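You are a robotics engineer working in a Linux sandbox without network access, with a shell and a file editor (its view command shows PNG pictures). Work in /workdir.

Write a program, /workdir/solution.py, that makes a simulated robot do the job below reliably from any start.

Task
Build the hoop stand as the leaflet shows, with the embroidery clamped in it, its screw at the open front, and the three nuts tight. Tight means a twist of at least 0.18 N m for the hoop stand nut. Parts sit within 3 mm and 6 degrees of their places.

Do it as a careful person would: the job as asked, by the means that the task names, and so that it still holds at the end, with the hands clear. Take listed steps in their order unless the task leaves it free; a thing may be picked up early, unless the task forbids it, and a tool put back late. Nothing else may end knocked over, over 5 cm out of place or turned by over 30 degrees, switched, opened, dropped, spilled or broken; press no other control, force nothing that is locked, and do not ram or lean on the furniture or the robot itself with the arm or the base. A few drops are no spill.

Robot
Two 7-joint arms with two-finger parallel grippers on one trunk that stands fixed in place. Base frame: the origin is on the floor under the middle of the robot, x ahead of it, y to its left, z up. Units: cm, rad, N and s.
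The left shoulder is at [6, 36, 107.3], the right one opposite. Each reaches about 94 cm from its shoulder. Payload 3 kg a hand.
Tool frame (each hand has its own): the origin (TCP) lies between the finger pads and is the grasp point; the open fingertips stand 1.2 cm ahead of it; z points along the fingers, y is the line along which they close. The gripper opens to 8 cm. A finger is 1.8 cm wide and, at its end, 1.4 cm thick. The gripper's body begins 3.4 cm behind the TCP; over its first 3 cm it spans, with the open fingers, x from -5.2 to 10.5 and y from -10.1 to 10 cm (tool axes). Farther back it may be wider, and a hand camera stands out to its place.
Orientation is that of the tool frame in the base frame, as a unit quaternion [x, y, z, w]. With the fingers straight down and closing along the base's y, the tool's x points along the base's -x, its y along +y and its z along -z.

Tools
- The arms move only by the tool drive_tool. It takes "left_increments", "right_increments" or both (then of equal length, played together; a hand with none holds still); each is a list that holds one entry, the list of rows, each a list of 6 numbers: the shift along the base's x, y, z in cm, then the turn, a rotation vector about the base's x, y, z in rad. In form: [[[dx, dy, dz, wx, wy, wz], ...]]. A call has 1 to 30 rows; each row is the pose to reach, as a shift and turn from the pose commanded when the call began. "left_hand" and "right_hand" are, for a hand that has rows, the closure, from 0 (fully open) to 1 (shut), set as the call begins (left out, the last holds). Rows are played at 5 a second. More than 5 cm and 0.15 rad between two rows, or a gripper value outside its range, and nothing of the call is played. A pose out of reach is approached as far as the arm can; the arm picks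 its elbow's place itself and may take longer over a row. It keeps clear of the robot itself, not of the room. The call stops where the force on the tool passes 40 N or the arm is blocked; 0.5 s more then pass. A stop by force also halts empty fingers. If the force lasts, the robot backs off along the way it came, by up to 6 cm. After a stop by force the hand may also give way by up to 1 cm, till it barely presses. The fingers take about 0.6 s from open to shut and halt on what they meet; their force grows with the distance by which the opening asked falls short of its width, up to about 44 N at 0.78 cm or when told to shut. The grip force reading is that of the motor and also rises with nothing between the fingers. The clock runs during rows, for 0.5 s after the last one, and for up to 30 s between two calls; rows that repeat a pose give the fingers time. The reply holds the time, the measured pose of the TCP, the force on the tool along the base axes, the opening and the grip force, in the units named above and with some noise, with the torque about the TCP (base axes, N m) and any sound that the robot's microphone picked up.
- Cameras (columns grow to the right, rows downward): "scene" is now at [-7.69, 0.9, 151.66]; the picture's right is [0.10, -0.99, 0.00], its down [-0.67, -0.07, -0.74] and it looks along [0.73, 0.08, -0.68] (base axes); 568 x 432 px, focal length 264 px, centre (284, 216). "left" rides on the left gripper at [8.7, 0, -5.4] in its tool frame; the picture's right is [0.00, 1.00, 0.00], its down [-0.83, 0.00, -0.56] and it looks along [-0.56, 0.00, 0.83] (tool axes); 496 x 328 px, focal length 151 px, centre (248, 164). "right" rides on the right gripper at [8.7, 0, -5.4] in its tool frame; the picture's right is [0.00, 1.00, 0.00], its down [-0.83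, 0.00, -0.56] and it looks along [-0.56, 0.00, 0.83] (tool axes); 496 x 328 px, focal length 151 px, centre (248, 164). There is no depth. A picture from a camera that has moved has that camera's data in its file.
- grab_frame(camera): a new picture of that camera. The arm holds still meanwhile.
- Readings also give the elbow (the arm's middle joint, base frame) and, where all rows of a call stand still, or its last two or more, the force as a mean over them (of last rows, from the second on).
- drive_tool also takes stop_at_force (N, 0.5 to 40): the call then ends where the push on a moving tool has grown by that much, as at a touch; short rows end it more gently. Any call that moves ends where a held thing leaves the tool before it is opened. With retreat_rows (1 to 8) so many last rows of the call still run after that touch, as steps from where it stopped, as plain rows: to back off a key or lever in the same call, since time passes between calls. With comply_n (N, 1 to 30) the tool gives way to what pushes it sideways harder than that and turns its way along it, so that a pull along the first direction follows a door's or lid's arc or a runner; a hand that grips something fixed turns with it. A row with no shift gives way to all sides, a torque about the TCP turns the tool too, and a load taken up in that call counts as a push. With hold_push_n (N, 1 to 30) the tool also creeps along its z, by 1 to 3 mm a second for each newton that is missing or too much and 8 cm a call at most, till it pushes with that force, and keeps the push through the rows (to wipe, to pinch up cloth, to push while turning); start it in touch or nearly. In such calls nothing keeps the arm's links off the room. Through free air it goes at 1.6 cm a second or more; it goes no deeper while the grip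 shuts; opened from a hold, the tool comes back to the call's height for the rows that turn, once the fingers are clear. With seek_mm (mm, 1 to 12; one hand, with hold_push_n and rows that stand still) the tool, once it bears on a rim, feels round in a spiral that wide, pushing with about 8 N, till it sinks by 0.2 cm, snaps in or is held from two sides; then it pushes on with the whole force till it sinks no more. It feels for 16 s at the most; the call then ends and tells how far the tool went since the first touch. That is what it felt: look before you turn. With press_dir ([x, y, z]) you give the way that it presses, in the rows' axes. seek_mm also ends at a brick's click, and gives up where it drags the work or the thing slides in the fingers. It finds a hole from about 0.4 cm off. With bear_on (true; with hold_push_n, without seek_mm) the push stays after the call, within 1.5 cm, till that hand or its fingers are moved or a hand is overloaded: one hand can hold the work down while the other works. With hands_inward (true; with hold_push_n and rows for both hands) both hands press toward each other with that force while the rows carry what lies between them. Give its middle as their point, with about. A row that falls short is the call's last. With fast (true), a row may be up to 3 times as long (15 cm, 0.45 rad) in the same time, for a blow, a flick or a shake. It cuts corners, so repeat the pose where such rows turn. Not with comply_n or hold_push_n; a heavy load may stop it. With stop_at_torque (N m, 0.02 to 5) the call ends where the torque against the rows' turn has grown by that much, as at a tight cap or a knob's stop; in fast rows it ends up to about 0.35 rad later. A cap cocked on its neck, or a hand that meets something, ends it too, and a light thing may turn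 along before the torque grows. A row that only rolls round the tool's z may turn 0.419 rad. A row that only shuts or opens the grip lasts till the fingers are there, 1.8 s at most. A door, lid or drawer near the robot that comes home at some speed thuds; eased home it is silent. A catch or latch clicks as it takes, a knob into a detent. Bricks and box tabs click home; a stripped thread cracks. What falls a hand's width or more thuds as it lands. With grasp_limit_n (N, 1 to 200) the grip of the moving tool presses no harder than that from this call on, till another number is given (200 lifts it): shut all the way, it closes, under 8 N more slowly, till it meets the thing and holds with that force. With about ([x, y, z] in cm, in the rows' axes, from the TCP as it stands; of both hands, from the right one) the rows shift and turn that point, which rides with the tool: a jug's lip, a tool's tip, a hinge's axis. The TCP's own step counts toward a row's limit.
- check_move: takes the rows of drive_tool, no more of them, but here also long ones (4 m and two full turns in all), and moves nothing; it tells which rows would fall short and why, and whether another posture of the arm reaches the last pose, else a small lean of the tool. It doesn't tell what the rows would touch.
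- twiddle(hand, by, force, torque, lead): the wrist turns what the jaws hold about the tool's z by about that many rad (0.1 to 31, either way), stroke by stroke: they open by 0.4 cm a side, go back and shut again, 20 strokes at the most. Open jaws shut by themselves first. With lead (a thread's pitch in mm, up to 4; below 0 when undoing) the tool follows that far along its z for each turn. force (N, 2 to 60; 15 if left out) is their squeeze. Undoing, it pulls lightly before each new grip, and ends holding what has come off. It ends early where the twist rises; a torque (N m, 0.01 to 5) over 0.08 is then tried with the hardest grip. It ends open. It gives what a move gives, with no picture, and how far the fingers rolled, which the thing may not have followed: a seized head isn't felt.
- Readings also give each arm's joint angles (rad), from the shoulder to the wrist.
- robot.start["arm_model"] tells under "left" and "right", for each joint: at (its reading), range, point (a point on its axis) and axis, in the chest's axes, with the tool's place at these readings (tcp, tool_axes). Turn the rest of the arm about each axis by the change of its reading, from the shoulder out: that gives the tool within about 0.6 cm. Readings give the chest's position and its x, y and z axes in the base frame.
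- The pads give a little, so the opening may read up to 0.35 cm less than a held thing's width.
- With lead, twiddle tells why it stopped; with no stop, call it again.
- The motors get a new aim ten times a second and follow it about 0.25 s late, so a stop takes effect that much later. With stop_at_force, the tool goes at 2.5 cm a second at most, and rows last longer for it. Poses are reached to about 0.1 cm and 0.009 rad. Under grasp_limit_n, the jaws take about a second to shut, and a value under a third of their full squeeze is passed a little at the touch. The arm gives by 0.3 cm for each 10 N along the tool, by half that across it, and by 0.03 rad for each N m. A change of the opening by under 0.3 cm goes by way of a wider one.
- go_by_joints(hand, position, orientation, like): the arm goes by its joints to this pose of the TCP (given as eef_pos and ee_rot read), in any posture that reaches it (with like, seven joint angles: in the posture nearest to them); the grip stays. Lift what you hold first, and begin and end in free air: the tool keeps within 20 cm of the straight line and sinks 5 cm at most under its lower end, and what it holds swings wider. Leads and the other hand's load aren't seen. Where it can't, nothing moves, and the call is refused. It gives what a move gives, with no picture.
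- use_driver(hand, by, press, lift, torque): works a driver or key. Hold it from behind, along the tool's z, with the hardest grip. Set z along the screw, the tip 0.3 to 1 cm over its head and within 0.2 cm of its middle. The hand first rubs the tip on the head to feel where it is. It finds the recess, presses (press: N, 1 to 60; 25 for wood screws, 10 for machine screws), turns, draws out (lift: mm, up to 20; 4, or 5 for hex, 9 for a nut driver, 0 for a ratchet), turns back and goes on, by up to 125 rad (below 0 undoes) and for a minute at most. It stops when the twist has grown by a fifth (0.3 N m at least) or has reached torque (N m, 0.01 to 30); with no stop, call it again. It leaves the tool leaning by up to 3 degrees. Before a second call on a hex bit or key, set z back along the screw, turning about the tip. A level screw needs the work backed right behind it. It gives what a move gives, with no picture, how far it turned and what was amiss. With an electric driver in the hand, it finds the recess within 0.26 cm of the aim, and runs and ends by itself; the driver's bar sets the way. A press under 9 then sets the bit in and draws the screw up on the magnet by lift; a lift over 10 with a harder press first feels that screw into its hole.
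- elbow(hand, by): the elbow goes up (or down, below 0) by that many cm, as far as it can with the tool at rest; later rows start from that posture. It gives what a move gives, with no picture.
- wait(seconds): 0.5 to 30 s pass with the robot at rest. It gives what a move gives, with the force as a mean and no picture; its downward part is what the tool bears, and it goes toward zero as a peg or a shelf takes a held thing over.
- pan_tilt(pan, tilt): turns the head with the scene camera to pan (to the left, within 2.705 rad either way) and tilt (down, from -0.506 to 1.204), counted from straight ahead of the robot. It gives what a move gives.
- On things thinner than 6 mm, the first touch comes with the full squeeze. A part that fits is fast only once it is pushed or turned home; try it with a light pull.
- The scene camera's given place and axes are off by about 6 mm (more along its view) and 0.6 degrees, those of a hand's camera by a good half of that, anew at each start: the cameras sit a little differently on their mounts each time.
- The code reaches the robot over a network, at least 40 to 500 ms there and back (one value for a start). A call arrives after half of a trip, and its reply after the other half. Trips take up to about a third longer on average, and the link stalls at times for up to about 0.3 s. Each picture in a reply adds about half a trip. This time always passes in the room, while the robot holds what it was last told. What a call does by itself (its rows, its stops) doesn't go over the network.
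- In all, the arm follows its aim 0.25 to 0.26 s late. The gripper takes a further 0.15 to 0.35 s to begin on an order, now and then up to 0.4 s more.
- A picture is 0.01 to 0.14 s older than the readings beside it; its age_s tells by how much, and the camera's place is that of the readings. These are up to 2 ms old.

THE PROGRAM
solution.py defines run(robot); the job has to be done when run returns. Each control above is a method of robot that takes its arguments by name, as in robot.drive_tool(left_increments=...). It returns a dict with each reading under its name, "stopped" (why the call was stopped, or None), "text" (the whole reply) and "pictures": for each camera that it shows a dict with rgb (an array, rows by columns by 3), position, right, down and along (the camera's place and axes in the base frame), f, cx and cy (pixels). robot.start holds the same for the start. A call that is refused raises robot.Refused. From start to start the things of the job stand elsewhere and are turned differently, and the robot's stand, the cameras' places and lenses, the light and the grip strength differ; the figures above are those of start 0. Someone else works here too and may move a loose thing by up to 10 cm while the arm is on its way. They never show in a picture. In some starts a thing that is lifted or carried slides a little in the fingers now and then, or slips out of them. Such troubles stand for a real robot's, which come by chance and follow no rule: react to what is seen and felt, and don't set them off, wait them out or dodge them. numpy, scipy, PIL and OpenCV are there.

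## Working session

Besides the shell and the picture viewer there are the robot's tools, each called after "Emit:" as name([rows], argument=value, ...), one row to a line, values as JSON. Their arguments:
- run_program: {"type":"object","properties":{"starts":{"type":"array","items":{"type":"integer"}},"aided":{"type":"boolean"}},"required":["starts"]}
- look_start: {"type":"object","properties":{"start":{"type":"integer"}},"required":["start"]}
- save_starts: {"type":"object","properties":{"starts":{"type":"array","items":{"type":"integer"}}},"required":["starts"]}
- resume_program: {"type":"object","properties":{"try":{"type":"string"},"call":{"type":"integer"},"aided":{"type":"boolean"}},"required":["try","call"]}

Start 0 reads:
t: 0.0
left_eef_pos: [52.18, 21.18, 100.89]
left_ee_rot: [0.0, 1.0, 0.0, 0.0]
left_ft_force: [-0.3, 0.1, -0.3]
left_wrist_torque: [-0.02, 0.02, 0.02]
left_width: 8.0
left_grip_force: 0.0
left_joint angles: [0.223, -0.108, 0.086, 2.367, 0.012, 0.883, 0.302]
left_elbow: [10.49, 34.34, 139.64]
right_eef_pos: [50.33, -19.58, 108.16]
right_ee_rot: [0.0, 1.0, 0.0, 0.0]
right_ft_force: [-0.2, -0.3, -0.9]
right_wrist_torque: [0.02, 0.01, 0.02]
right_width: 7.99
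right_grip_force: 0.0
right_joint angles: [0.237, -0.232, 0.112, 2.299, 0.03, 1.073, 0.332]
right_elbow: [6.41, -34.63, 139.93]
chest position: [-0.01, 0.0, 107.31]
chest axes: [[1.0, 0.0, 0.0], [0.0, 1.0, 0.0], [0.0, 0.0, 1.0]]
head pan, tilt: [0.103, 0.742]
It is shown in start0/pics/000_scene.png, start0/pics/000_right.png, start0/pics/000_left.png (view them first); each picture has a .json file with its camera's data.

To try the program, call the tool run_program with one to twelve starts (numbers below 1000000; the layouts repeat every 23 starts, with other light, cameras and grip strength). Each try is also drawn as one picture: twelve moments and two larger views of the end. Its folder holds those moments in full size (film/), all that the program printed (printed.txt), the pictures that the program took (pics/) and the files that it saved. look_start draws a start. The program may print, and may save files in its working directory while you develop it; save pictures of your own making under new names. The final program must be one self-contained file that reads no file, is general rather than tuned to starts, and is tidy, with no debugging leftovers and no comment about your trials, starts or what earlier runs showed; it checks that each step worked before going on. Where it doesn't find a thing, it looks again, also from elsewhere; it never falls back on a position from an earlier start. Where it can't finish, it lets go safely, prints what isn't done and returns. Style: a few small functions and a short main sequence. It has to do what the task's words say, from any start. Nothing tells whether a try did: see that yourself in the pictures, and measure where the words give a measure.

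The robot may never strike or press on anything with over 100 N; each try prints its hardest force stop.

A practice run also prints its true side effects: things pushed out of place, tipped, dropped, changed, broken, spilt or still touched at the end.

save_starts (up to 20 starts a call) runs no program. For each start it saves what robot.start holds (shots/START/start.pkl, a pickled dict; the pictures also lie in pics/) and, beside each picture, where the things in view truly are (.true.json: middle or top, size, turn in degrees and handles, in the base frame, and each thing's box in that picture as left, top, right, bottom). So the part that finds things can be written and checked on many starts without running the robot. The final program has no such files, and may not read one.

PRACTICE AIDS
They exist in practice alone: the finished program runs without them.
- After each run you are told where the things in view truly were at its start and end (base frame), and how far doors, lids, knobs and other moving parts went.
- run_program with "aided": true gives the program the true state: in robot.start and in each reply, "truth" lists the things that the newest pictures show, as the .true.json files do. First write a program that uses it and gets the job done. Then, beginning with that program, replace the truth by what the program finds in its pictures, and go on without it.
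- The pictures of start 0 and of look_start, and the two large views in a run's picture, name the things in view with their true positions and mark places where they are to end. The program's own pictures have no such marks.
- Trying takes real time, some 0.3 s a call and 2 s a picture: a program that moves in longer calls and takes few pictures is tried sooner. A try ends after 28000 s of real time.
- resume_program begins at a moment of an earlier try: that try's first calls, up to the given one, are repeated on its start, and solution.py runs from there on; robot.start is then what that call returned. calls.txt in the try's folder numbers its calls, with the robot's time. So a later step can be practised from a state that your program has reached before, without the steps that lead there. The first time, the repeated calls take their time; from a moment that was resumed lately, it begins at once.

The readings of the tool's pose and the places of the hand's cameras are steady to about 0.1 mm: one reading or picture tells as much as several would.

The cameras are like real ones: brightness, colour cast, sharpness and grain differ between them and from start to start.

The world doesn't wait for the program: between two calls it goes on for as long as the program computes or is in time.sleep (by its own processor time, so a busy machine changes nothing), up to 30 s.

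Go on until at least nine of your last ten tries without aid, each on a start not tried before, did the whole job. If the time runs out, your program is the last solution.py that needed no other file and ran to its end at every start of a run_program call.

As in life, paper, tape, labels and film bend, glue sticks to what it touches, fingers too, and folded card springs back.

```bash
cd /workdir; ls -laR . | head -50; cat start0/pics/*.json
```

```text
.:
total 16
drwxr-xr-x  4 agent agent 4096 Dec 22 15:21 .
drwxr-xr-x 22 root  root  4096 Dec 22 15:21 ..
drwxr-xr-x  2 agent agent 4096 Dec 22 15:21 pics
drwxr-xr-x  3 agent agent 4096 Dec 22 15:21 start0

./pics:
total 8
drwxr-xr-x 2 agent agent 4096 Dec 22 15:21 .
drwxr-xr-x 4 agent agent 4096 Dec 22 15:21 ..

./start0:
total 12
drwxr-xr-x 3 agent agent 4096 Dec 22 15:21 .
drwxr-xr-x 4 agent agent 4096 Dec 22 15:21 ..
drwxr-xr-x 2 agent agent 4096 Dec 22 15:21 pics

./start0/pics:
total 796
drwxr-xr-x 2 agent agent   4096 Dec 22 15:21 .
drwxr-xr-x 3 agent agent   4096 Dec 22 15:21 ..
-rw-r--r-- 1 agent agent    192 Jan  1  1970 000_left.json
-rw-r--r-- 1 agent agent 231662 Jan  1  1970 000_left.png
-rw-r--r-- 1 agent agent    194 Jan  1  1970 000_right.json
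-rw-r--r-- 1 agent agent 217406 Jan  1  1970 000_right.png
-rw-r--r-- 1 agent agent    192 Jan  1  1970 000_scene.json
-rw-r--r-- 1 agent agent 336748 Jan  1  1970 000_scene.png
{"position": [43.55, 21.2, 106.24], "right": [0.0002, 1.0, 0.0005], "down": [0.8271, -0.0005, 0.5621], "along": [0.5621, 0.0004, -0.8271], "f": 151.2, "cx": 248.0, "cy": 164.0, "age_s": 0.023}{"position": [41.71, -19.61, 113.54], "right": [0.0003, 1.0, 0.0003], "down": [0.8271, -0.0005, 0.5622], "along": [0.5622, 0.0001, -0.8271], "f": 151.2, "cx": 248.0, "cy": 164.0, "age_s": 0.035}{"position": [-7.69, 0.9, 151.66], "right": [0.1032, -0.9947, 0.0], "down": [-0.6723, -0.0698, -0.737], "along": [0.733, 0.0761, -0.6759], "f": 264.2, "cx": 284.0, "cy": 216.0, "age_s": 0.025}
```

View /workdir/start0/pics/000_scene.png

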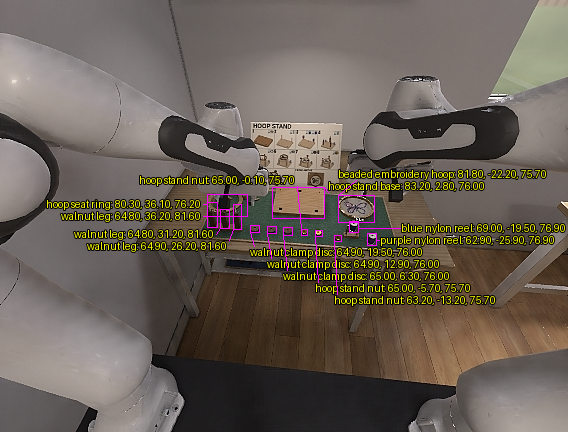

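View /workdir/start0/pics/000_right.png

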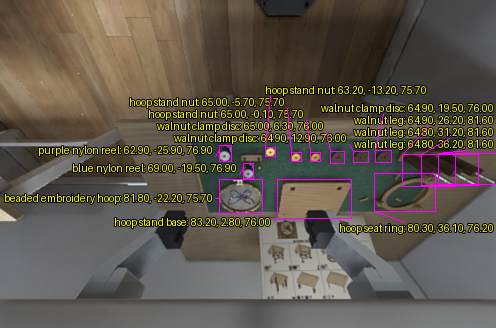

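View /workdir/start0/pics/000_left.png

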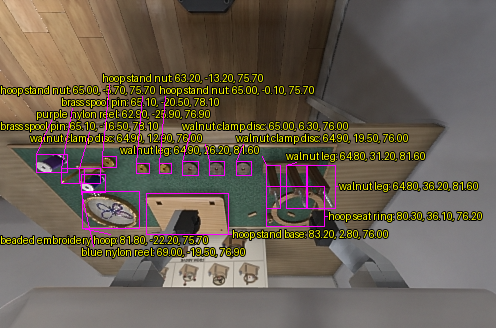

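Emit:
save_starts(starts=[0,1,2,3,4,5,6,7,8,9,10,11,12,13,14,15,16,17,18,19])

```text
shots/0: start.pkl, pics/000_scene.true.json, pics/000_right.true.json, pics/000_left.true.json
shots/1: start.pkl, pics/000_scene.true.json, pics/000_right.true.json, pics/000_left.true.json
shots/2: start.pkl, pics/000_scene.true.json, pics/000_right.true.json, pics/000_left.true.json
shots/3: start.pkl, pics/000_scene.true.json, pics/000_right.true.json, pics/000_left.true.json
shots/4: start.pkl, pics/000_scene.true.json, pics/000_right.true.json, pics/000_left.true.json
shots/5: start.pkl, pics/000_scene.true.json, pics/000_right.true.json, pics/000_left.true.json
shots/6: start.pkl, pics/000_scene.true.json, pics/000_right.true.json, pics/000_left.true.json
shots/7: start.pkl, pics/000_scene.true.json, pics/000_right.true.json, pics/000_left.true.json
shots/8: start.pkl, pics/000_scene.true.json, pics/000_right.true.json, pics/000_left.true.json
shots/9: start.pkl, pics/000_scene.true.json, pics/000_right.true.json, pics/000_left.true.json
shots/10: start.pkl, pics/000_scene.true.json, pics/000_right.true.json, pics/000_left.true.json
shots/11: start.pkl, pics/000_scene.true.json, pics/000_right.true.json, pics/000_left.true.json
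shots/12: start.pkl, pics/000_scene.true.json, pics/000_right.true.json, pics/000_left.true.json
shots/13: start.pkl, pics/000_scene.true.json, pics/000_right.true.json, pics/000_left.true.json
shots/14: start.pkl, pics/000_scene.true.json, pics/000_right.true.json, pics/000_left.true.json
shots/15: start.pkl, pics/000_scene.true.json, pics/000_right.true.json, pics/000_left.true.json
shots/16: start.pkl, pics/000_scene.true.json, pics/000_right.true.json, pics/000_left.true.json
shots/17: start.pkl, pics/000_scene.true.json, pics/000_right.true.json, pics/000_left.true.json
shots/18: start.pkl, pics/000_scene.true.json, pics/000_right.true.json, pics/000_left.true.json
shots/19: start.pkl, pics/000_scene.true.json, pics/000_right.true.json, pics/000_left.true.json
```

Emit:
look_start(start=1)

```text
t: 0.0
left_eef_pos: [67.69, 15.8, 104.09]
left_ee_rot: [0.0, 1.0, 0.0, 0.0]
left_ft_force: [0.6, 0.3, -0.2]
left_wrist_torque: [-0.02, 0.01, 0.03]
left_width: 8.03
left_grip_force: 0.0
left_joint angles: [0.244, 0.332, 0.082, 1.702, -0.03, 1.108, 0.335]
left_elbow: [23.27, 30.96, 134.59]
right_eef_pos: [57.1, -35.75, 109.7]
right_ee_rot: [0.0, 1.0, 0.0, 0.0]
right_ft_force: [0.0, 0.3, -0.1]
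right_wrist_torque: [-0.04, -0.02, 0.0]
right_width: 7.99
right_grip_force: 0.2
right_joint angles: [-0.01, -0.129, 0.016, 2.15, 0.002, 1.121, 0.003]
right_elbow: [10.18, -35.89, 139.65]
chest position: [0.0, 0.01, 107.29]
chest axes: [[1.0, 0.0, 0.0], [0.0, 1.0, 0.0], [0.0, 0.0, 1.0]]
head pan, tilt: [-0.072, 0.747]
pictures: runs/002_start1/pics/000_scene.png, runs/002_start1/pics/000_right.png, runs/002_start1/pics/000_left.png
```

```bash
cd /workdir; cat shots/0/pics/000_scene.true.json; echo; cat shots/0/pics/000_left.true.json; python3 -c "
import pickle
d=pickle.load(open('shots/0/start.pkl','rb'))
for k,v in d.items():
    if k!='pictures': print(k,':',v)
print({k:{a:(b if a!='rgb' else b.shape) for a,b in v.items()} for k,v in d['pictures'].items()})
"; nproc; free -g; python3 -V; pip list 2>/dev/null
```

```text
{"time_s": 0.0, "things": [{"name": "hoop stand base", "centre": [83.2, 2.8, 76.0], "size": [22.0, 17.8, 2.0], "yaw": -90.0, "tilt": 0, "foot_top_z": [75.0, 77.0], "box": [272, 187, 324, 218]}, {"name": "walnut leg", "centre": [64.8, 36.2, 81.6], "size": [2.0, 2.0, 13.3], "yaw": -90.0, "tilt": 0, "foot_top_z": [75.0, 88.3], "box": [207, 202, 217, 227]}, {"name": "walnut leg", "centre": [64.8, 31.2, 81.6], "size": [2.0, 2.0, 13.3], "yaw": -90.0, "tilt": 0, "foot_top_z": [75.0, 88.3], "box": [220, 209, 229, 228]}, {"name": "walnut leg", "centre": [64.9, 26.2, 81.6], "size": [2.0, 2.0, 13.3], "yaw": -90.0, "tilt": 0, "foot_top_z": [75.0, 88.3], "box": [233, 204, 241, 229]}, {"name": "hoop seat ring", "centre": [80.3, 36.1, 76.2], "size": [17.3, 17.7, 2.3], "yaw": 80.0, "tilt": 0, "foot_top_z": [75.0, 77.3], "box": [207, 194, 247, 216]}, {"name": "beaded embroidery hoop", "centre": [81.8, -22.2, 75.7], "size": [15.2, 16.4, 1.4], "yaw": -90.0, "tilt": 0,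 "foot_top_z": [75.0, 76.4], "box": [338, 195, 374, 222]}, {"name": "walnut clamp disc", "centre": [64.9, 19.5, 76.0], "size": [3.6, 3.6, 0.9], "yaw": -90.0, "tilt": 0, "foot_top_z": [75.6, 76.5], "box": [250, 225, 259, 232]}, {"name": "walnut clamp disc", "centre": [64.9, 12.9, 76.0], "size": [3.6, 3.6, 0.9], "yaw": -90.0, "tilt": 0, "foot_top_z": [75.6, 76.5], "box": [267, 226, 276, 233]}, {"name": "walnut clamp disc", "centre": [65.0, 6.3, 76.0], "size": [3.6, 3.6, 0.9], "yaw": -90.0, "tilt": 0, "foot_top_z": [75.6, 76.5], "box": [283, 227, 292, 235]}, {"name": "brass spool pin", "centre": [65.1, -16.5, 78.1], "size": [0.6, 0.6, 6.2], "yaw": -90.0, "tilt": 0, "foot_top_z": [75.0, 81.2]}, {"name": "purple nylon reel", "centre": [62.9, -25.9, 76.9], "size": [2.8, 2.7, 3.8], "yaw": 176.0, "tilt": 0, "foot_top_z": [75.0, 78.8], "box": [367, 233, 376, 245]}, {"name": "brass spool pin", "centre": [65.1, -20.5, 78.1], "size": [0.6, 0.6, 6.2], "yaw": -90.0, "tilt": 0, "foot_top_z": [75.0, 81.2]}, {"name": "blue nylon reel", "centre": [69.0, -19.5, 76.9], "size": [2.8, 2.7, 3.8], "yaw": 101.0, "tilt": 0, "foot_top_z": [75.0, 78.8], "box": [349, 221, 358, 232]}, {"name": "hoop stand nut", "centre": [65.0, -0.1, 75.7], "size": [2.6, 2.6, 1.4], "yaw": -90.0, "tilt": 0, "foot_top_z": [75.0, 76.4], "box": [301, 229, 307, 235]}, {"name": "hoop stand nut", "centre": [65.0, -5.7, 75.7], "size": [2.6, 2.6, 1.4], "yaw": -90.0, "tilt": 0, "foot_top_z": [75.0, 76.4], "box": [315, 230, 322, 236]}, {"name": "hoop stand nut", "centre": [63.2, -13.2, 75.7], "size": [2.6, 2.6, 1.4], "yaw": -124.0, "tilt": 0, "foot_top_z": [75.0, 76.4], "box": [334, 235, 341, 241]}]}
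{"time_s": 0.0, "things": [{"name": "hoop stand base", "centre": [83.2, 2.8, 76.0], "size": [22.0, 17.8, 2.0], "yaw": -90.0, "tilt": 0, "foot_top_z": [75.0, 77.0], "box": [146, 193, 228, 234]}, {"name": "walnut leg", "centre": [64.8, 36.2, 81.6], "size": [2.0, 2.0, 13.3], "yaw": -90.0, "tilt": 0, "foot_top_z": [75.0, 88.3], "box": [306, 165, 335, 208]}, {"name": "walnut leg", "centre": [64.8, 31.2, 81.6], "size": [2.0, 2.0, 13.3], "yaw": -90.0, "tilt": 0, "foot_top_z": [75.0, 88.3], "box": [286, 165, 307, 208]}, {"name": "walnut leg", "centre": [64.9, 26.2, 81.6], "size": [2.0, 2.0, 13.3], "yaw": -90.0, "tilt": 0, "foot_top_z": [75.0, 88.3], "box": [266, 165, 280, 208]}, {"name": "hoop seat ring", "centre": [80.3, 36.1, 76.2], "size": [17.3, 17.7, 2.3], "yaw": 80.0, "tilt": 0, "foot_top_z": [75.0, 77.3], "box": [266, 186, 324, 226]}, {"name": "beaded embroidery hoop", "centre": [81.8, -22.2, 75.7], "size": [15.2, 16.4, 1.4], "yaw": -90.0, "tilt": 0, "foot_top_z": [75.0, 76.4], "box": [82, 191, 139, 228]}, {"name": "walnut clamp disc", "centre": [64.9, 19.5, 76.0], "size": [3.6, 3.6, 0.9], "yaw": -90.0, "tilt": 0, "foot_top_z": [75.6, 76.5], "box": [236, 161, 251, 175]}, {"name": "walnut clamp disc", "centre": [64.9, 12.9, 76.0], "size": [3.6, 3.6, 0.9], "yaw": -90.0, "tilt": 0, "foot_top_z": [75.6, 76.5], "box": [209, 161, 224, 175]}, {"name": "walnut clamp disc", "centre": [65.0, 6.3, 76.0], "size": [3.6, 3.6, 0.9], "yaw": -90.0, "tilt": 0, "foot_top_z": [75.6, 76.5], "box": [182, 161, 198, 175]}, {"name": "brass spool pin", "centre": [65.1, -16.5, 78.1], "size": [0.6, 0.6, 6.2], "yaw": -90.0, "tilt": 0, "foot_top_z": [75.0, 81.2], "box": [79, 168, 100, 183]}, {"name": "purple nylon reel", "centre": [62.9, -25.9, 76.9], "size": [2.8, 2.7, 3.8], "yaw": 176.0, "tilt": 0,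 "foot_top_z": [75.0, 78.8], "box": [36, 154, 67, 172]}, {"name": "brass spool pin", "centre": [65.1, -20.5, 78.1], "size": [0.6, 0.6, 6.2], "yaw": -90.0, "tilt": 0, "foot_top_z": [75.0, 81.2], "box": [61, 168, 84, 183]}, {"name": "blue nylon reel", "centre": [69.0, -19.5, 76.9], "size": [2.8, 2.7, 3.8], "yaw": 101.0, "tilt": 0, "foot_top_z": [75.0, 78.8], "box": [81, 174, 105, 192]}, {"name": "hoop stand nut", "centre": [65.0, -0.1, 75.7], "size": [2.6, 2.6, 1.4], "yaw": -90.0, "tilt": 0, "foot_top_z": [75.0, 76.4], "box": [159, 163, 171, 173]}, {"name": "hoop stand nut", "centre": [65.0, -5.7, 75.7], "size": [2.6, 2.6, 1.4], "yaw": -90.0, "tilt": 0, "foot_top_z": [75.0, 76.4], "box": [136, 163, 149, 173]}, {"name": "hoop stand nut", "centre": [63.2, -13.2, 75.7], "size": [2.6, 2.6, 1.4], "yaw": -124.0, "tilt": 0, "foot_top_z": [75.0, 76.4], "box": [102, 156, 116, 167]}]}stopped : None
text : t: 0.0
left_eef_pos: [52.18, 21.18, 100.89]
left_ee_rot: [0.0, 1.0, 0.0, 0.0]
left_ft_force: [-0.3, 0.1, -0.3]
left_wrist_torque: [-0.02, 0.02, 0.02]
left_width: 8.0
left_grip_force: 0.0
left_joint angles: [0.223, -0.108, 0.086, 2.367, 0.012, 0.883, 0.302]
left_elbow: [10.49, 34.34, 139.64]
right_eef_pos: [50.33, -19.58, 108.16]
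right_ee_rot: [0.0, 1.0, 0.0, 0.0]
right_ft_force: [-0.2, -0.3, -0.9]
right_wrist_torque: [0.02, 0.01, 0.02]
right_width: 7.99
right_grip_force: 0.0
right_joint angles: [0.237, -0.232, 0.112, 2.299, 0.03, 1.073, 0.332]
right_elbow: [6.41, -34.63, 139.93]
chest position: [-0.01, 0.0, 107.31]
chest axes: [[1.0, 0.0, 0.0], [0.0, 1.0, 0.0], [0.0, 0.0, 1.0]]
head pan, tilt: [0.103, 0.742]
t : 0.0
left_eef_pos : [52.18, 21.18, 100.89]
left_ee_rot : [0.0, 1.0, 0.0, 0.0]
left_ft_force : [-0.3, 0.1, -0.3]
left_wrist_torque : [-0.02, 0.02, 0.02]
left_width : 8.0
left_grip_force : 0.0
left_joint angles : [0.223, -0.108, 0.086, 2.367, 0.012, 0.883, 0.302]
left_elbow : [10.49, 34.34, 139.64]
right_eef_pos : [50.33, -19.58, 108.16]
right_ee_rot : [0.0, 1.0, 0.0, 0.0]
right_ft_force : [-0.2, -0.3, -0.9]
right_wrist_torque : [0.02, 0.01, 0.02]
right_width : 7.99
right_grip_force : 0.0
right_joint angles : [0.237, -0.232, 0.112, 2.299, 0.03, 1.073, 0.332]
right_elbow : [6.41, -34.63, 139.93]
chest position : [-0.01, 0.0, 107.31]
chest axes : [[1.0, 0.0, 0.0], [0.0, 1.0, 0.0], [0.0, 0.0, 1.0]]
head pan, tilt : [0.103, 0.742]
arm_model : {'left': {'at': [0.2241, -0.10856, 0.08552, 2.36684, 0.01204, 0.88279, 0.30142], 'range': [[-2.86234, 2.86234], [-1.72788, 1.72788], [-2.86234, 2.86234], [0.10472, 3.03687], [-2.86234, 2.86234], [-0.57596, 3.12414], [-3.64774, 2.07694]], 'point': [[6.0, 36.0, 0.0], [6.0, 36.0, 0.0], [2.66, 36.76, 31.41], [10.47, 34.26, 32.3], [43.77, 23.8, 14.3], [43.77, 23.8, 14.3], [52.18, 21.19, 3.6]], 'axis': [[0.0, 0.0, -1.0], [0.2222, 0.975, 0.0], [0.1057, -0.0241, -0.9941], [0.3042, 0.9526, 0.0093], [-0.7378, 0.2294, 0.6349], [0.2969, 0.9549, 0.0], [-0.0001, 0.0001, 1.0]], 'slides': [False, False, False, False, False, False, False], 'tcp': [52.18, 21.19, -6.4], 'tool_axes':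 [[-1.0, 0.0001, -0.0001], [0.0001, 1.0, -0.0001], [0.0001, -0.0001, -1.0]]}, 'right': {'at': [0.23667, -0.2323, 0.11222, 2.2993, 0.02932, 1.0732, 0.33179], 'range': [[-2.86234, 2.86234], [-1.72788, 1.72788], [-2.86234, 2.86234], [0.10472, 3.03687], [-2.86234, 2.86234], [-0.57596, 3.12414], [-3.64774, 2.07694]], 'point': [[6.0, -36.0, 0.0], [6.0, -36.0, 0.0], [-1.07, -37.71, 30.75], [6.47, -34.94, 32.64], [42.01, -22.43, 21.56], [42.01, -22.43, 21.56], [50.33, -19.56, 10.86]], 'axis': [[0.0, 0.0, 1.0], [-0.2344, 0.9721, 0.0], [-0.2238, -0.054, 0.9731], [-0.3389, 0.9405, -0.0258], [0.8308, 0.2863, -0.4772], [-0.3258, 0.9454, 0.0], [0.0001, 0.0, -1.0]], 'slides': [False, False, False, False, False, False, False], 'tcp': [50.33, -19.56, 0.86], 'tool_axes': [[-1.0, 0.0, -0.0001], [-0.0001, 1.0, 0.0], [0.0001, 0.0, -1.0]]}}
{'scene': {'position': array([ -7.69,   0.9 , 151.66]), 'right': array([ 0.1032, -0.9947,  0.    ]), 'down': array([-0.6723, -0.0698, -0.737 ]), 'along': array([ 0.733 ,  0.0761, -0.6759]), 'f': 264.2, 'cx': 284.0, 'cy': 216.0, 'age_s': 0.025, 'rgb': (432, 568, 3)}, 'right': {'position': array([ 41.71, -19.61, 113.54]), 'right': array([3.e-04, 1.e+00, 3.e-04]), 'down': array([ 8.271e-01, -5.000e-04,  5.622e-01]), 'along': array([ 5.622e-01,  1.000e-04, -8.271e-01]), 'f': 151.2, 'cx': 248.0, 'cy': 164.0, 'age_s': 0.035, 'rgb': (328, 496, 3)}, 'left': {'position': array([ 43.55,  21.2 , 106.24]), 'right': array([2.e-04, 1.e+00, 5.e-04]), 'down': array([ 8.271e-01, -5.000e-04,  5.621e-01]), 'along': array([ 5.621e-01,  4.000e-04, -8.271e-01]), 'f': 151.2, 'cx': 248.0, 'cy': 164.0, 'age_s': 0.023, 'rgb': (328, 496, 3)}}
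2
               total        used        free      shared  buff/cache   available
Mem:               3           0           3           0           0           3
Swap:              0           0           0
Python 3.13.15
```

View /workdir/runs/002_start1/pics/000_scene.png

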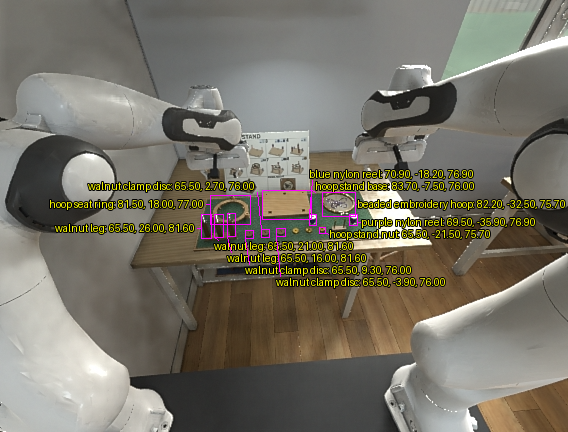

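```bash
cd /workdir; cat > tab.py <<'E'
import json,pickle,sys
for s in range(20):
    T={}
    for c in ['scene','left','right']:
        for t in json.load(open(f'shots/{s}/pics/000_{c}.true.json'))['things']:
            T[(t['name'],tuple(t['centre']))]=t
    d=pickle.load(open(f'shots/{s}/start.pkl','rb'))
    print('==',s,d['left_eef_pos'],d['right_eef_pos'],d['chest position'],[round(d['pictures'][c]['f'],1) for c in ['scene','left','right']],[d['pictures'][c]['rgb'].shape for c in ['scene','left','right']])
    for k in sorted(T):
        t=T[k]; print('  ',t['name'],t['centre'],t['size'],t['yaw'],t['tilt'],t['foot_top_z'],{a:b for a,b in t.items() if a not in('name','centre','size','yaw','tilt','foot_top_z','box')} or '')
E
python3 tab.py | head -150
python3 -c "
from PIL import Image
im=Image.open('shots/0/pics/000_scene.png').crop((190,110,400,260)).resize((1470,1050),Image.LANCZOS); im.save('pics/a.png')"
```

```text
== 0 [52.18, 21.18, 100.89] [50.33, -19.58, 108.16] [-0.01, 0.0, 107.31] [264.2, 151.2, 151.2] [(432, 568, 3), (328, 496, 3), (328, 496, 3)]
   beaded embroidery hoop [81.8, -22.2, 75.7] [15.2, 16.4, 1.4] -90.0 0 [75.0, 76.4] 
   blue nylon reel [69.0, -19.5, 76.9] [2.8, 2.7, 3.8] 101.0 0 [75.0, 78.8] 
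   brass spool pin [65.1, -20.5, 78.1] [0.6, 0.6, 6.2] -90.0 0 [75.0, 81.2] 
   brass spool pin [65.1, -16.5, 78.1] [0.6, 0.6, 6.2] -90.0 0 [75.0, 81.2] 
   hoop seat ring [80.3, 36.1, 76.2] [17.3, 17.7, 2.3] 80.0 0 [75.0, 77.3] 
   hoop stand base [83.2, 2.8, 76.0] [22.0, 17.8, 2.0] -90.0 0 [75.0, 77.0] 
   hoop stand nut [63.2, -13.2, 75.7] [2.6, 2.6, 1.4] -124.0 0 [75.0, 76.4] 
   hoop stand nut [65.0, -5.7, 75.7] [2.6, 2.6, 1.4] -90.0 0 [75.0, 76.4] 
   hoop stand nut [65.0, -0.1, 75.7] [2.6, 2.6, 1.4] -90.0 0 [75.0, 76.4] 
   purple nylon reel [62.9, -25.9, 76.9] [2.8, 2.7, 3.8] 176.0 0 [75.0, 78.8] 
   walnut clamp disc [64.9, 12.9, 76.0] [3.6, 3.6, 0.9] -90.0 0 [75.6, 76.5] 
   walnut clamp disc [64.9, 19.5, 76.0] [3.6, 3.6, 0.9] -90.0 0 [75.6, 76.5] 
   walnut clamp disc [65.0, 6.3, 76.0] [3.6, 3.6, 0.9] -90.0 0 [75.6, 76.5] 
   walnut leg [64.8, 31.2, 81.6] [2.0, 2.0, 13.3] -90.0 0 [75.0, 88.3] 
   walnut leg [64.8, 36.2, 81.6] [2.0, 2.0, 13.3] -90.0 0 [75.0, 88.3] 
   walnut leg [64.9, 26.2, 81.6] [2.0, 2.0, 13.3] -90.0 0 [75.0, 88.3] 
== 1 [67.69, 15.8, 104.09] [57.1, -35.75, 109.7] [0.0, 0.01, 107.29] [250.5, 151.2, 151.2] [(432, 568, 3), (328, 496, 3), (328, 496, 3)]
   beaded embroidery hoop [82.2, -32.5, 75.7] [15.2, 16.4, 1.4] -90.0 0 [75.0, 76.4] 
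   blue nylon reel [70.9, -18.2, 76.9] [2.8, 2.7, 3.8] 29.0 0 [75.0, 78.8] 
   brass spool pin [65.5, -30.7, 78.1] [0.6, 0.6, 6.2] -90.0 0 [75.0, 81.2] 
   brass spool pin [65.5, -26.7, 78.1] [0.6, 0.6, 6.2] -90.0 0 [75.0, 81.2] 
   hoop seat ring [81.5, 18.0, 77.0] [17.3, 17.7, 2.3] -90.0 0 [75.8, 78.1] 
   hoop stand base [83.7, -7.5, 76.0] [22.0, 17.8, 2.0] -90.0 0 [75.0, 77.0] 
   hoop stand nut [65.5, -21.5, 75.7] [2.6, 2.6, 1.4] -90.0 0 [75.0, 76.4] 
   hoop stand nut [65.5, -15.9, 75.7] [2.6, 2.6, 1.4] -90.0 0 [75.0, 76.4] 
   hoop stand nut [65.5, -10.3, 75.7] [2.6, 2.6, 1.4] -90.0 0 [75.0, 76.4] 
   purple nylon reel [69.5, -35.9, 76.9] [2.8, 2.7, 3.8] -114.0 0 [75.0, 78.8] 
   walnut clamp disc [65.5, -3.9, 76.0] [3.6, 3.6, 0.9] -90.0 0 [75.6, 76.5] 
   walnut clamp disc [65.5, 2.7, 76.0] [3.6, 3.6, 0.9] -90.0 0 [75.6, 76.5] 
   walnut clamp disc [65.5, 9.3, 76.0] [3.6, 3.6, 0.9] -90.0 0 [75.6, 76.5] 
   walnut leg [65.5, 16.0, 81.6] [2.0, 2.0, 13.3] -90.0 0 [75.0, 88.3] 
   walnut leg [65.5, 21.0, 81.6] [2.0, 2.0, 13.3] -90.0 0 [75.0, 88.3] 
   walnut leg [65.5, 26.0, 81.6] [2.0, 2.0, 13.3] -90.0 0 [75.0, 88.3] 
== 2 [62.09, 19.64, 109.72] [57.72, -29.28, 103.82] [0.02, 0.0, 107.3] [264.5, 151.2, 151.2] [(432, 568, 3), (328, 496, 3), (328, 496, 3)]
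   beaded embroidery hoop [82.2, -22.5, 75.7] [15.2, 16.4, 1.4] -90.0 0 [75.0, 76.4] 
   blue nylon reel [57.1, -27.1, 75.9] [2.8, 2.7, 3.8] -25.0 0 [74.0, 77.8] 
   brass spool pin [65.5, -20.7, 78.1] [0.6, 0.6, 6.2] -90.0 0 [75.0, 81.2] 
   brass spool pin [65.5, -16.7, 78.1] [0.6, 0.6, 6.2] -90.0 0 [75.0, 81.2] 
   hoop seat ring [81.5, 28.0, 77.0] [17.3, 17.7, 2.3] -90.0 0 [75.8, 78.1] 
   hoop stand base [83.7, 2.5, 76.0] [22.0, 17.8, 2.0] -90.0 0 [75.0, 77.0] 
   hoop stand nut [64.2, -12.5, 75.7] [2.6, 2.6, 1.4] 14.0 0 [75.0, 76.4] 
   hoop stand nut [65.5, -5.9, 75.7] [2.6, 2.6, 1.4] -90.0 0 [75.0, 76.4] 
   hoop stand nut [65.5, -0.3, 75.7] [2.6, 2.6, 1.4] -90.0 0 [75.0, 76.4] 
   purple nylon reel [68.9, -21.1, 76.9] [2.8, 2.7, 3.8] -13.0 0 [75.0, 78.8] 
   walnut clamp disc [65.5, 6.1, 76.0] [3.6, 3.6, 0.9] -90.0 0 [75.6, 76.5] 
   walnut clamp disc [65.5, 12.7, 76.0] [3.6, 3.6, 0.9] -90.0 0 [75.6, 76.5] 
   walnut clamp disc [65.5, 19.3, 76.0] [3.6, 3.6, 0.9] -90.0 0 [75.6, 76.5] 
   walnut leg [65.5, 26.0, 81.6] [2.0, 2.0, 13.3] -90.0 0 [75.0, 88.3] 
   walnut leg [65.5, 31.0, 81.6] [2.0, 2.0, 13.3] -90.0 0 [75.0, 88.3] 
   walnut leg [65.5, 36.0, 81.6] [2.0, 2.0, 13.3] -90.0 0 [75.0, 88.3] 
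== 3 [61.19, 12.8, 108.71] [59.75, -34.37, 99.82] [-0.01, -0.0, 107.3] [213.4, 151.2, 151.2] [(432, 568, 3), (328, 496, 3), (328, 496, 3)]
   beaded embroidery hoop [82.2, -32.5, 75.7] [15.2, 16.4, 1.4] -90.0 0 [75.0, 76.4] 
   blue nylon reel [65.8, -45.1, 76.9] [2.8, 2.7, 3.8] 38.0 0 [75.0, 78.8] 
   brass spool pin [65.5, -30.7, 78.1] [0.6, 0.6, 6.2] -90.0 0 [75.0, 81.2] 
   brass spool pin [65.5, -26.7, 78.1] [0.6, 0.6, 6.2] -90.0 0 [75.0, 81.2] 
   hoop seat ring [81.5, 18.0, 77.0] [17.3, 17.7, 2.3] -90.0 0 [75.8, 78.1] 
   hoop stand base [83.7, -7.5, 76.0] [22.0, 17.8, 2.0] -90.0 0 [75.0, 77.0] 
   hoop stand nut [65.5, -21.5, 75.7] [2.6, 2.6, 1.4] -90.0 0 [75.0, 76.4] 
   hoop stand nut [65.5, -15.9, 75.7] [2.6, 2.6, 1.4] -90.0 0 [75.0, 76.4] 
   hoop stand nut [65.5, -10.3, 75.7] [2.6, 2.6, 1.4] -90.0 0 [75.0, 76.4] 
   purple nylon reel [60.1, -17.2, 76.9] [2.8, 2.7, 3.8] -118.0 0 [75.0, 78.8] 
   walnut clamp disc [65.5, -3.9, 76.0] [3.6, 3.6, 0.9] -90.0 0 [75.6, 76.5] 
   walnut clamp disc [65.5, 2.7, 76.0] [3.6, 3.6, 0.9] -90.0 0 [75.6, 76.5] 
   walnut clamp disc [65.5, 9.3, 76.0] [3.6, 3.6, 0.9] -90.0 0 [75.6, 76.5] 
   walnut leg [65.5, 16.0, 81.6] [2.0, 2.0, 13.3] -90.0 0 [75.0, 88.3] 
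   walnut leg [65.5, 21.0, 81.6] [2.0, 2.0, 13.3] -90.0 0 [75.0, 88.3] 
   walnut leg [65.5, 26.0, 81.6] [2.0, 2.0, 13.3] -90.0 0 [75.0, 88.3] 
== 4 [63.64, 19.44, 109.54] [46.48, -24.81, 102.18] [-0.0, -0.0, 107.28] [243.0, 151.2, 151.2] [(432, 568, 3), (328, 496, 3), (328, 496, 3)]
   beaded embroidery hoop [83.1, -24.0, 75.7] [15.2, 16.4, 1.4] 92.0 0 [75.0, 76.4] 
   blue nylon reel [78.0, -35.9, 76.9] [2.8, 2.7, 3.8] -150.0 0 [75.0, 78.8] 
   brass spool pin [65.5, -20.7, 78.1] [0.6, 0.6, 6.2] -90.0 0 [75.0, 81.2] 
   brass spool pin [65.5, -16.7, 78.1] [0.6, 0.6, 6.2] -90.0 0 [75.0, 81.2] 
   hoop seat ring [78.4, 37.7, 76.6] [17.3, 17.7, 2.3] -82.0 4 [74.7, 78.5] 
   hoop stand base [83.7, 2.5, 76.0] [22.0, 17.8, 2.0] -90.0 0 [75.0, 77.0] 
   hoop stand nut [65.5, -11.5, 75.7] [2.6, 2.6, 1.4] -90.0 0 [75.0, 76.4] 
   hoop stand nut [65.5, -5.9, 75.7] [2.6, 2.6, 1.4] -90.0 0 [75.0, 76.4] 
   hoop stand nut [65.5, -0.3, 75.7] [2.6, 2.6, 1.4] -90.0 0 [75.0, 76.4] 
   purple nylon reel [71.2, 0.1, 76.9] [2.8, 2.7, 3.8] -28.0 0 [75.0, 78.8] 
   walnut clamp disc [65.5, 6.1, 76.0] [3.6, 3.6, 0.9] -90.0 0 [75.6, 76.5] 
   walnut clamp disc [65.5, 12.7, 76.0] [3.6, 3.6, 0.9] -90.0 0 [75.6, 76.5] 
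   walnut clamp disc [65.5, 19.3, 76.0] [3.6, 3.6, 0.9] -90.0 0 [75.6, 76.5] 
   walnut leg [65.5, 26.0, 81.6] [2.0, 2.0, 13.3] -90.0 0 [75.0, 88.3] 
   walnut leg [65.5, 31.0, 81.6] [2.0, 2.0, 13.3] -90.0 0 [75.0, 88.3] 
   walnut leg [65.5, 36.0, 81.6] [2.0, 2.0, 13.3] -90.0 0 [75.0, 88.3] 
== 5 [48.02, 22.88, 100.17] [49.22, -22.8, 107.13] [0.0, 0.0, 107.31] [212.1, 151.2, 151.2] [(432, 568, 3), (328, 496, 3), (328, 496, 3)]
   beaded embroidery hoop [82.2, -22.5, 75.7] [15.2, 16.4, 1.4] -90.0 0 [75.0, 76.4] 
   blue nylon reel [59.8, -34.1, 76.9] [2.8, 2.7, 3.8] -27.0 0 [75.0, 78.8] 
   brass spool pin [65.5, -20.7, 78.1] [0.6, 0.6, 6.2] -90.0 0 [75.0, 81.2] 
   brass spool pin [65.5, -16.7, 78.1] [0.6, 0.6, 6.2] -90.0 0 [75.0, 81.2] 
   hoop seat ring [81.5, 28.0, 77.0] [17.3, 17.7, 2.3] -90.0 0 [75.8, 78.1] 
   hoop stand base [83.7, 2.5, 76.0] [22.0, 17.8, 2.0] -90.0 0 [75.0, 77.0] 
   hoop stand nut [65.5, -11.5, 75.7] [2.6, 2.6, 1.4] -90.0 0 [75.0, 76.4] 
   hoop stand nut [65.5, -5.9, 75.7] [2.6, 2.6, 1.4] -90.0 0 [75.0, 76.4] 
   hoop stand nut [65.5, -0.3, 75.7] [2.6, 2.6, 1.4] -90.0 0 [75.0, 76.4] 
   purple nylon reel [61.3, -17.8, 76.9] [2.8, 2.7, 3.8] 74.0 0 [75.0, 78.8] 
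   walnut clamp disc [65.5, 6.1, 76.0] [3.6, 3.6, 0.9] -90.0 0 [75.6, 76.5] 
   walnut clamp disc [65.5, 12.7, 76.0] [3.6, 3.6, 0.9] -90.0 0 [75.6, 76.5] 
   walnut clamp disc [65.5, 19.3, 76.0] [3.6, 3.6, 0.9] -90.0 0 [75.6, 76.5] 
   walnut leg [65.5, 26.0, 81.6] [2.0, 2.0, 13.3] -90.0 0 [75.0, 88.3] 
   walnut leg [65.5, 31.0, 81.6] [2.0, 2.0, 13.3] -90.0 0 [75.0, 88.3] 
   walnut leg [65.5, 36.0, 81.6] [2.0, 2.0, 13.3] -90.0 0 [75.0, 88.3] 
== 6 [56.31, 21.88, 103.09] [48.07, -19.38, 107.59] [-0.02, 0.0, 107.32] [288.8, 151.2, 151.2] [(432, 568, 3), (328, 496, 3), (328, 496, 3)]
   beaded embroidery hoop [82.2, -22.5, 75.7] [15.2, 16.4, 1.4] -90.0 0 [75.0, 76.4] 
   blue nylon reel [70.1, 0.0, 76.9] [2.8, 2.7, 3.8] 83.0 0 [75.0, 78.8] 
   brass spool pin [65.5, -20.7, 78.1] [0.6, 0.6, 6.2] -90.0 0 [75.0, 81.2] 
   brass spool pin [65.5, -16.7, 78.1] [0.6, 0.6, 6.2] -90.0 0 [75.0, 81.2] 
   hoop seat ring [79.1, 38.4, 76.6] [17.3, 17.7, 2.3] 160.0 8 [73.9, 79.2] 
   hoop stand base [83.7, 2.5, 76.0] [22.0, 17.8, 2.0] -90.0 0 [75.0, 77.0] 
   hoop stand nut [65.5, -11.5, 75.7] [2.6, 2.6, 1.4] -90.0 0 [75.0, 76.4] 
   hoop stand nut [65.5, -5.9, 75.7] [2.6, 2.6, 1.4] -90.0 0 [75.0, 76.4] 
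   hoop stand nut [65.5, -0.3, 75.7] [2.6, 2.6, 1.4] -90.0 0 [75.0, 76.4] 
   purple nylon reel [73.2, -34.5, 76.9] [2.8, 2.7, 3.8] 78.0 0 [75.0, 78.8] 
   walnut clamp disc [65.5, 6.1, 76.0] [3.6, 3.6, 0.9] -90.0 0 [75.6, 76.5] 
   walnut clamp disc [65.5, 12.7, 76.0] [3.6, 3.6, 0.9] -90.0 0 [75.6, 76.5] 
   walnut clamp disc [65.5, 19.3, 76.0] [3.6, 3.6, 0.9] -90.0 0 [75.6, 76.5] 
   walnut leg [65.5, 26.0, 81.6] [2.0, 2.0, 13.3] -90.0 0 [75.0, 88.3] 
   walnut leg [65.5, 31.0, 81.6] [2.0, 2.0, 13.3] -90.0 0 [75.0, 88.3] 
   walnut leg [65.5, 36.0, 81.6] [2.0, 2.0, 13.3] -90.0 0 [75.0, 88.3] 
== 7 [63.25, 11.24, 106.39] [45.13, -25.45, 102.01] [0.02, -0.01, 107.31] [272.4, 151.2, 151.2] [(432, 568, 3), (328, 496, 3), (328, 496, 3)]
   beaded embroidery hoop [82.2, -32.5, 75.7] [15.2, 16.4, 1.4] -90.0 0 [75.0, 76.4] 
   blue nylon reel [66.4, -48.6, 75.9] [2.8, 2.7, 3.8] 135.0 0 [74.0, 77.8] 
   brass spool pin [65.5, -30.7, 78.1] [0.6, 0.6, 6.2] -90.0 0 [75.0, 81.2] 
   brass spool pin [65.5, -26.7, 78.1] [0.6, 0.6, 6.2] -90.0 0 [75.0, 81.2] 
   hoop seat ring [78.7, 14.2, 77.0] [17.3, 17.7, 2.3] 0.0 5 [74.8, 79.2] 
   hoop stand base [79.8, -9.6, 76.0] [22.0, 17.8, 2.0] -98.0 0 [75.0, 77.0] 
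   hoop stand nut [64.0, -8.8, 75.7] [2.6, 2.6, 1.4] -27.0 0 [75.0, 76.4] 
   hoop stand nut [65.5, -21.5, 75.7] [2.6, 2.6, 1.4] -90.0 0 [75.0, 76.4] 
   hoop stand nut [65.5, -15.9, 75.7] [2.6, 2.6, 1.4] -90.0 0 [75.0, 76.4] 
   purple nylon reel [61.4, -44.7, 76.9] [2.8, 2.7, 3.8] -59.0 0 [75.0, 78.8] 
   walnut clamp disc [65.5, -3.9, 76.0] [3.6, 3.6, 0.9] -90.0 0 [75.6, 76.5] 
   walnut clamp disc [65.5, 2.7, 76.0] [3.6, 3.6, 0.9] -90.0 0 [75.6, 76.5] 
   walnut clamp disc [65.5, 9.3, 76.0] [3.6, 3.6, 0.9] -90.0 0 [75.6, 76.5] 
   walnut leg [65.5, 16.0, 81.6] [2.0, 2.0, 13.3] -90.0 0 [75.0, 88.3] 
   walnut leg [65.5, 21.0, 81.6] [2.0, 2.0, 13.3] -90.0 0 [75.0, 88.3] 
   walnut leg [65.5, 26.0, 81.6] [2.0, 2.0, 13.3] -90.0 0 [75.0, 88.3] 
== 8 [62.15, 22.39, 105.39] [45.37, -28.45, 102.87] [-0.01, 0.0, 107.3] [234.1, 151.2, 151.2] [(432, 568, 3), (328, 496, 3), (328, 496, 3)]
   beaded embroidery hoop [87.2, -27.5, 75.7] [15.2, 16.4, 1.4] -90.0 0 [75.0, 76.4] 
   blue nylon reel [75.2, -43.6, 75.3] [2.8, 2.7, 3.8] 170.0 90 [73.4, 77.2] 
   brass spool pin [70.5, -25.7, 78.1] [0.6, 0.6, 6.2] -90.0 0 [75.0, 81.2] 
   brass spool pin [70.5, -21.7, 78.1] [0.6, 0.6, 6.2] -90.0 0 [75.0, 81.2] 
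   hoop seat ring [86.9, 26.8, 76.5] [17.3, 17.7, 2.3] -84.0 3 [74.7, 78.4] 
   hoop stand base [83.9, -2.7, 76.0] [22.0, 17.8, 2.0] -93.0 0 [75.0, 77.0] 
   hoop stand nut [70.5, -16.5, 75.7] [2.6, 2.6, 1.4] -90.0 0 [75.0, 76.4] 
   hoop stand nut [70.5, -10.9, 75.7] [2.6, 2.6, 1.4] -90.0 0 [75.0, 76.4] 
   hoop stand nut [70.5, -5.3, 75.7] [2.6, 2.6, 1.4] -90.0 0 [75.0, 76.4] 
   purple nylon reel [81.1, -39.9, 76.9] [2.8, 2.7, 3.8] 83.0 0 [75.0, 78.8] 
   walnut clamp disc [70.5, 1.1, 76.0] [3.6, 3.6, 0.9] -90.0 0 [75.6, 76.5] 
   walnut clamp disc [70.5, 7.7, 76.0] [3.6, 3.6, 0.9] -90.0 0 [75.6, 76.5] 
   walnut clamp disc [70.5, 14.3, 76.0] [3.6, 3.6, 0.9] -90.0 0 [75.6, 76.5] Traceback (most recent call last):
  File "/workdir/tab.py", line 8, in <module>
    print('==',s,d['left_eef_pos'],d['right_eef_pos'],d['chest position'],[round(d['pictures'][c]['f'],1) for c in ['scene','left','right']],[d['pictures'][c]['rgb'].shape for c in ['scene','left','right']])
    ~~~~~^^^^^^^^^^^^^^^^^^^^^^^^^^^^^^^^^^^^^^^^^^^^^^^^^^^^^^^^^^^^^^^^^^^^^^^^^^^^^^^^^^^^^^^^^^^^^^^^^^^^^^^^^^^^^^^^^^^^^^^^^^^^^^^^^^^^^^^^^^^^^^^^^^^^^^^^^^^^^^^^^^^^^^^^^^^^^^^^^^^^^^^^^^^^^^^^^^^^^^
BrokenPipeError: [Errno 32] Broken pipe
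```

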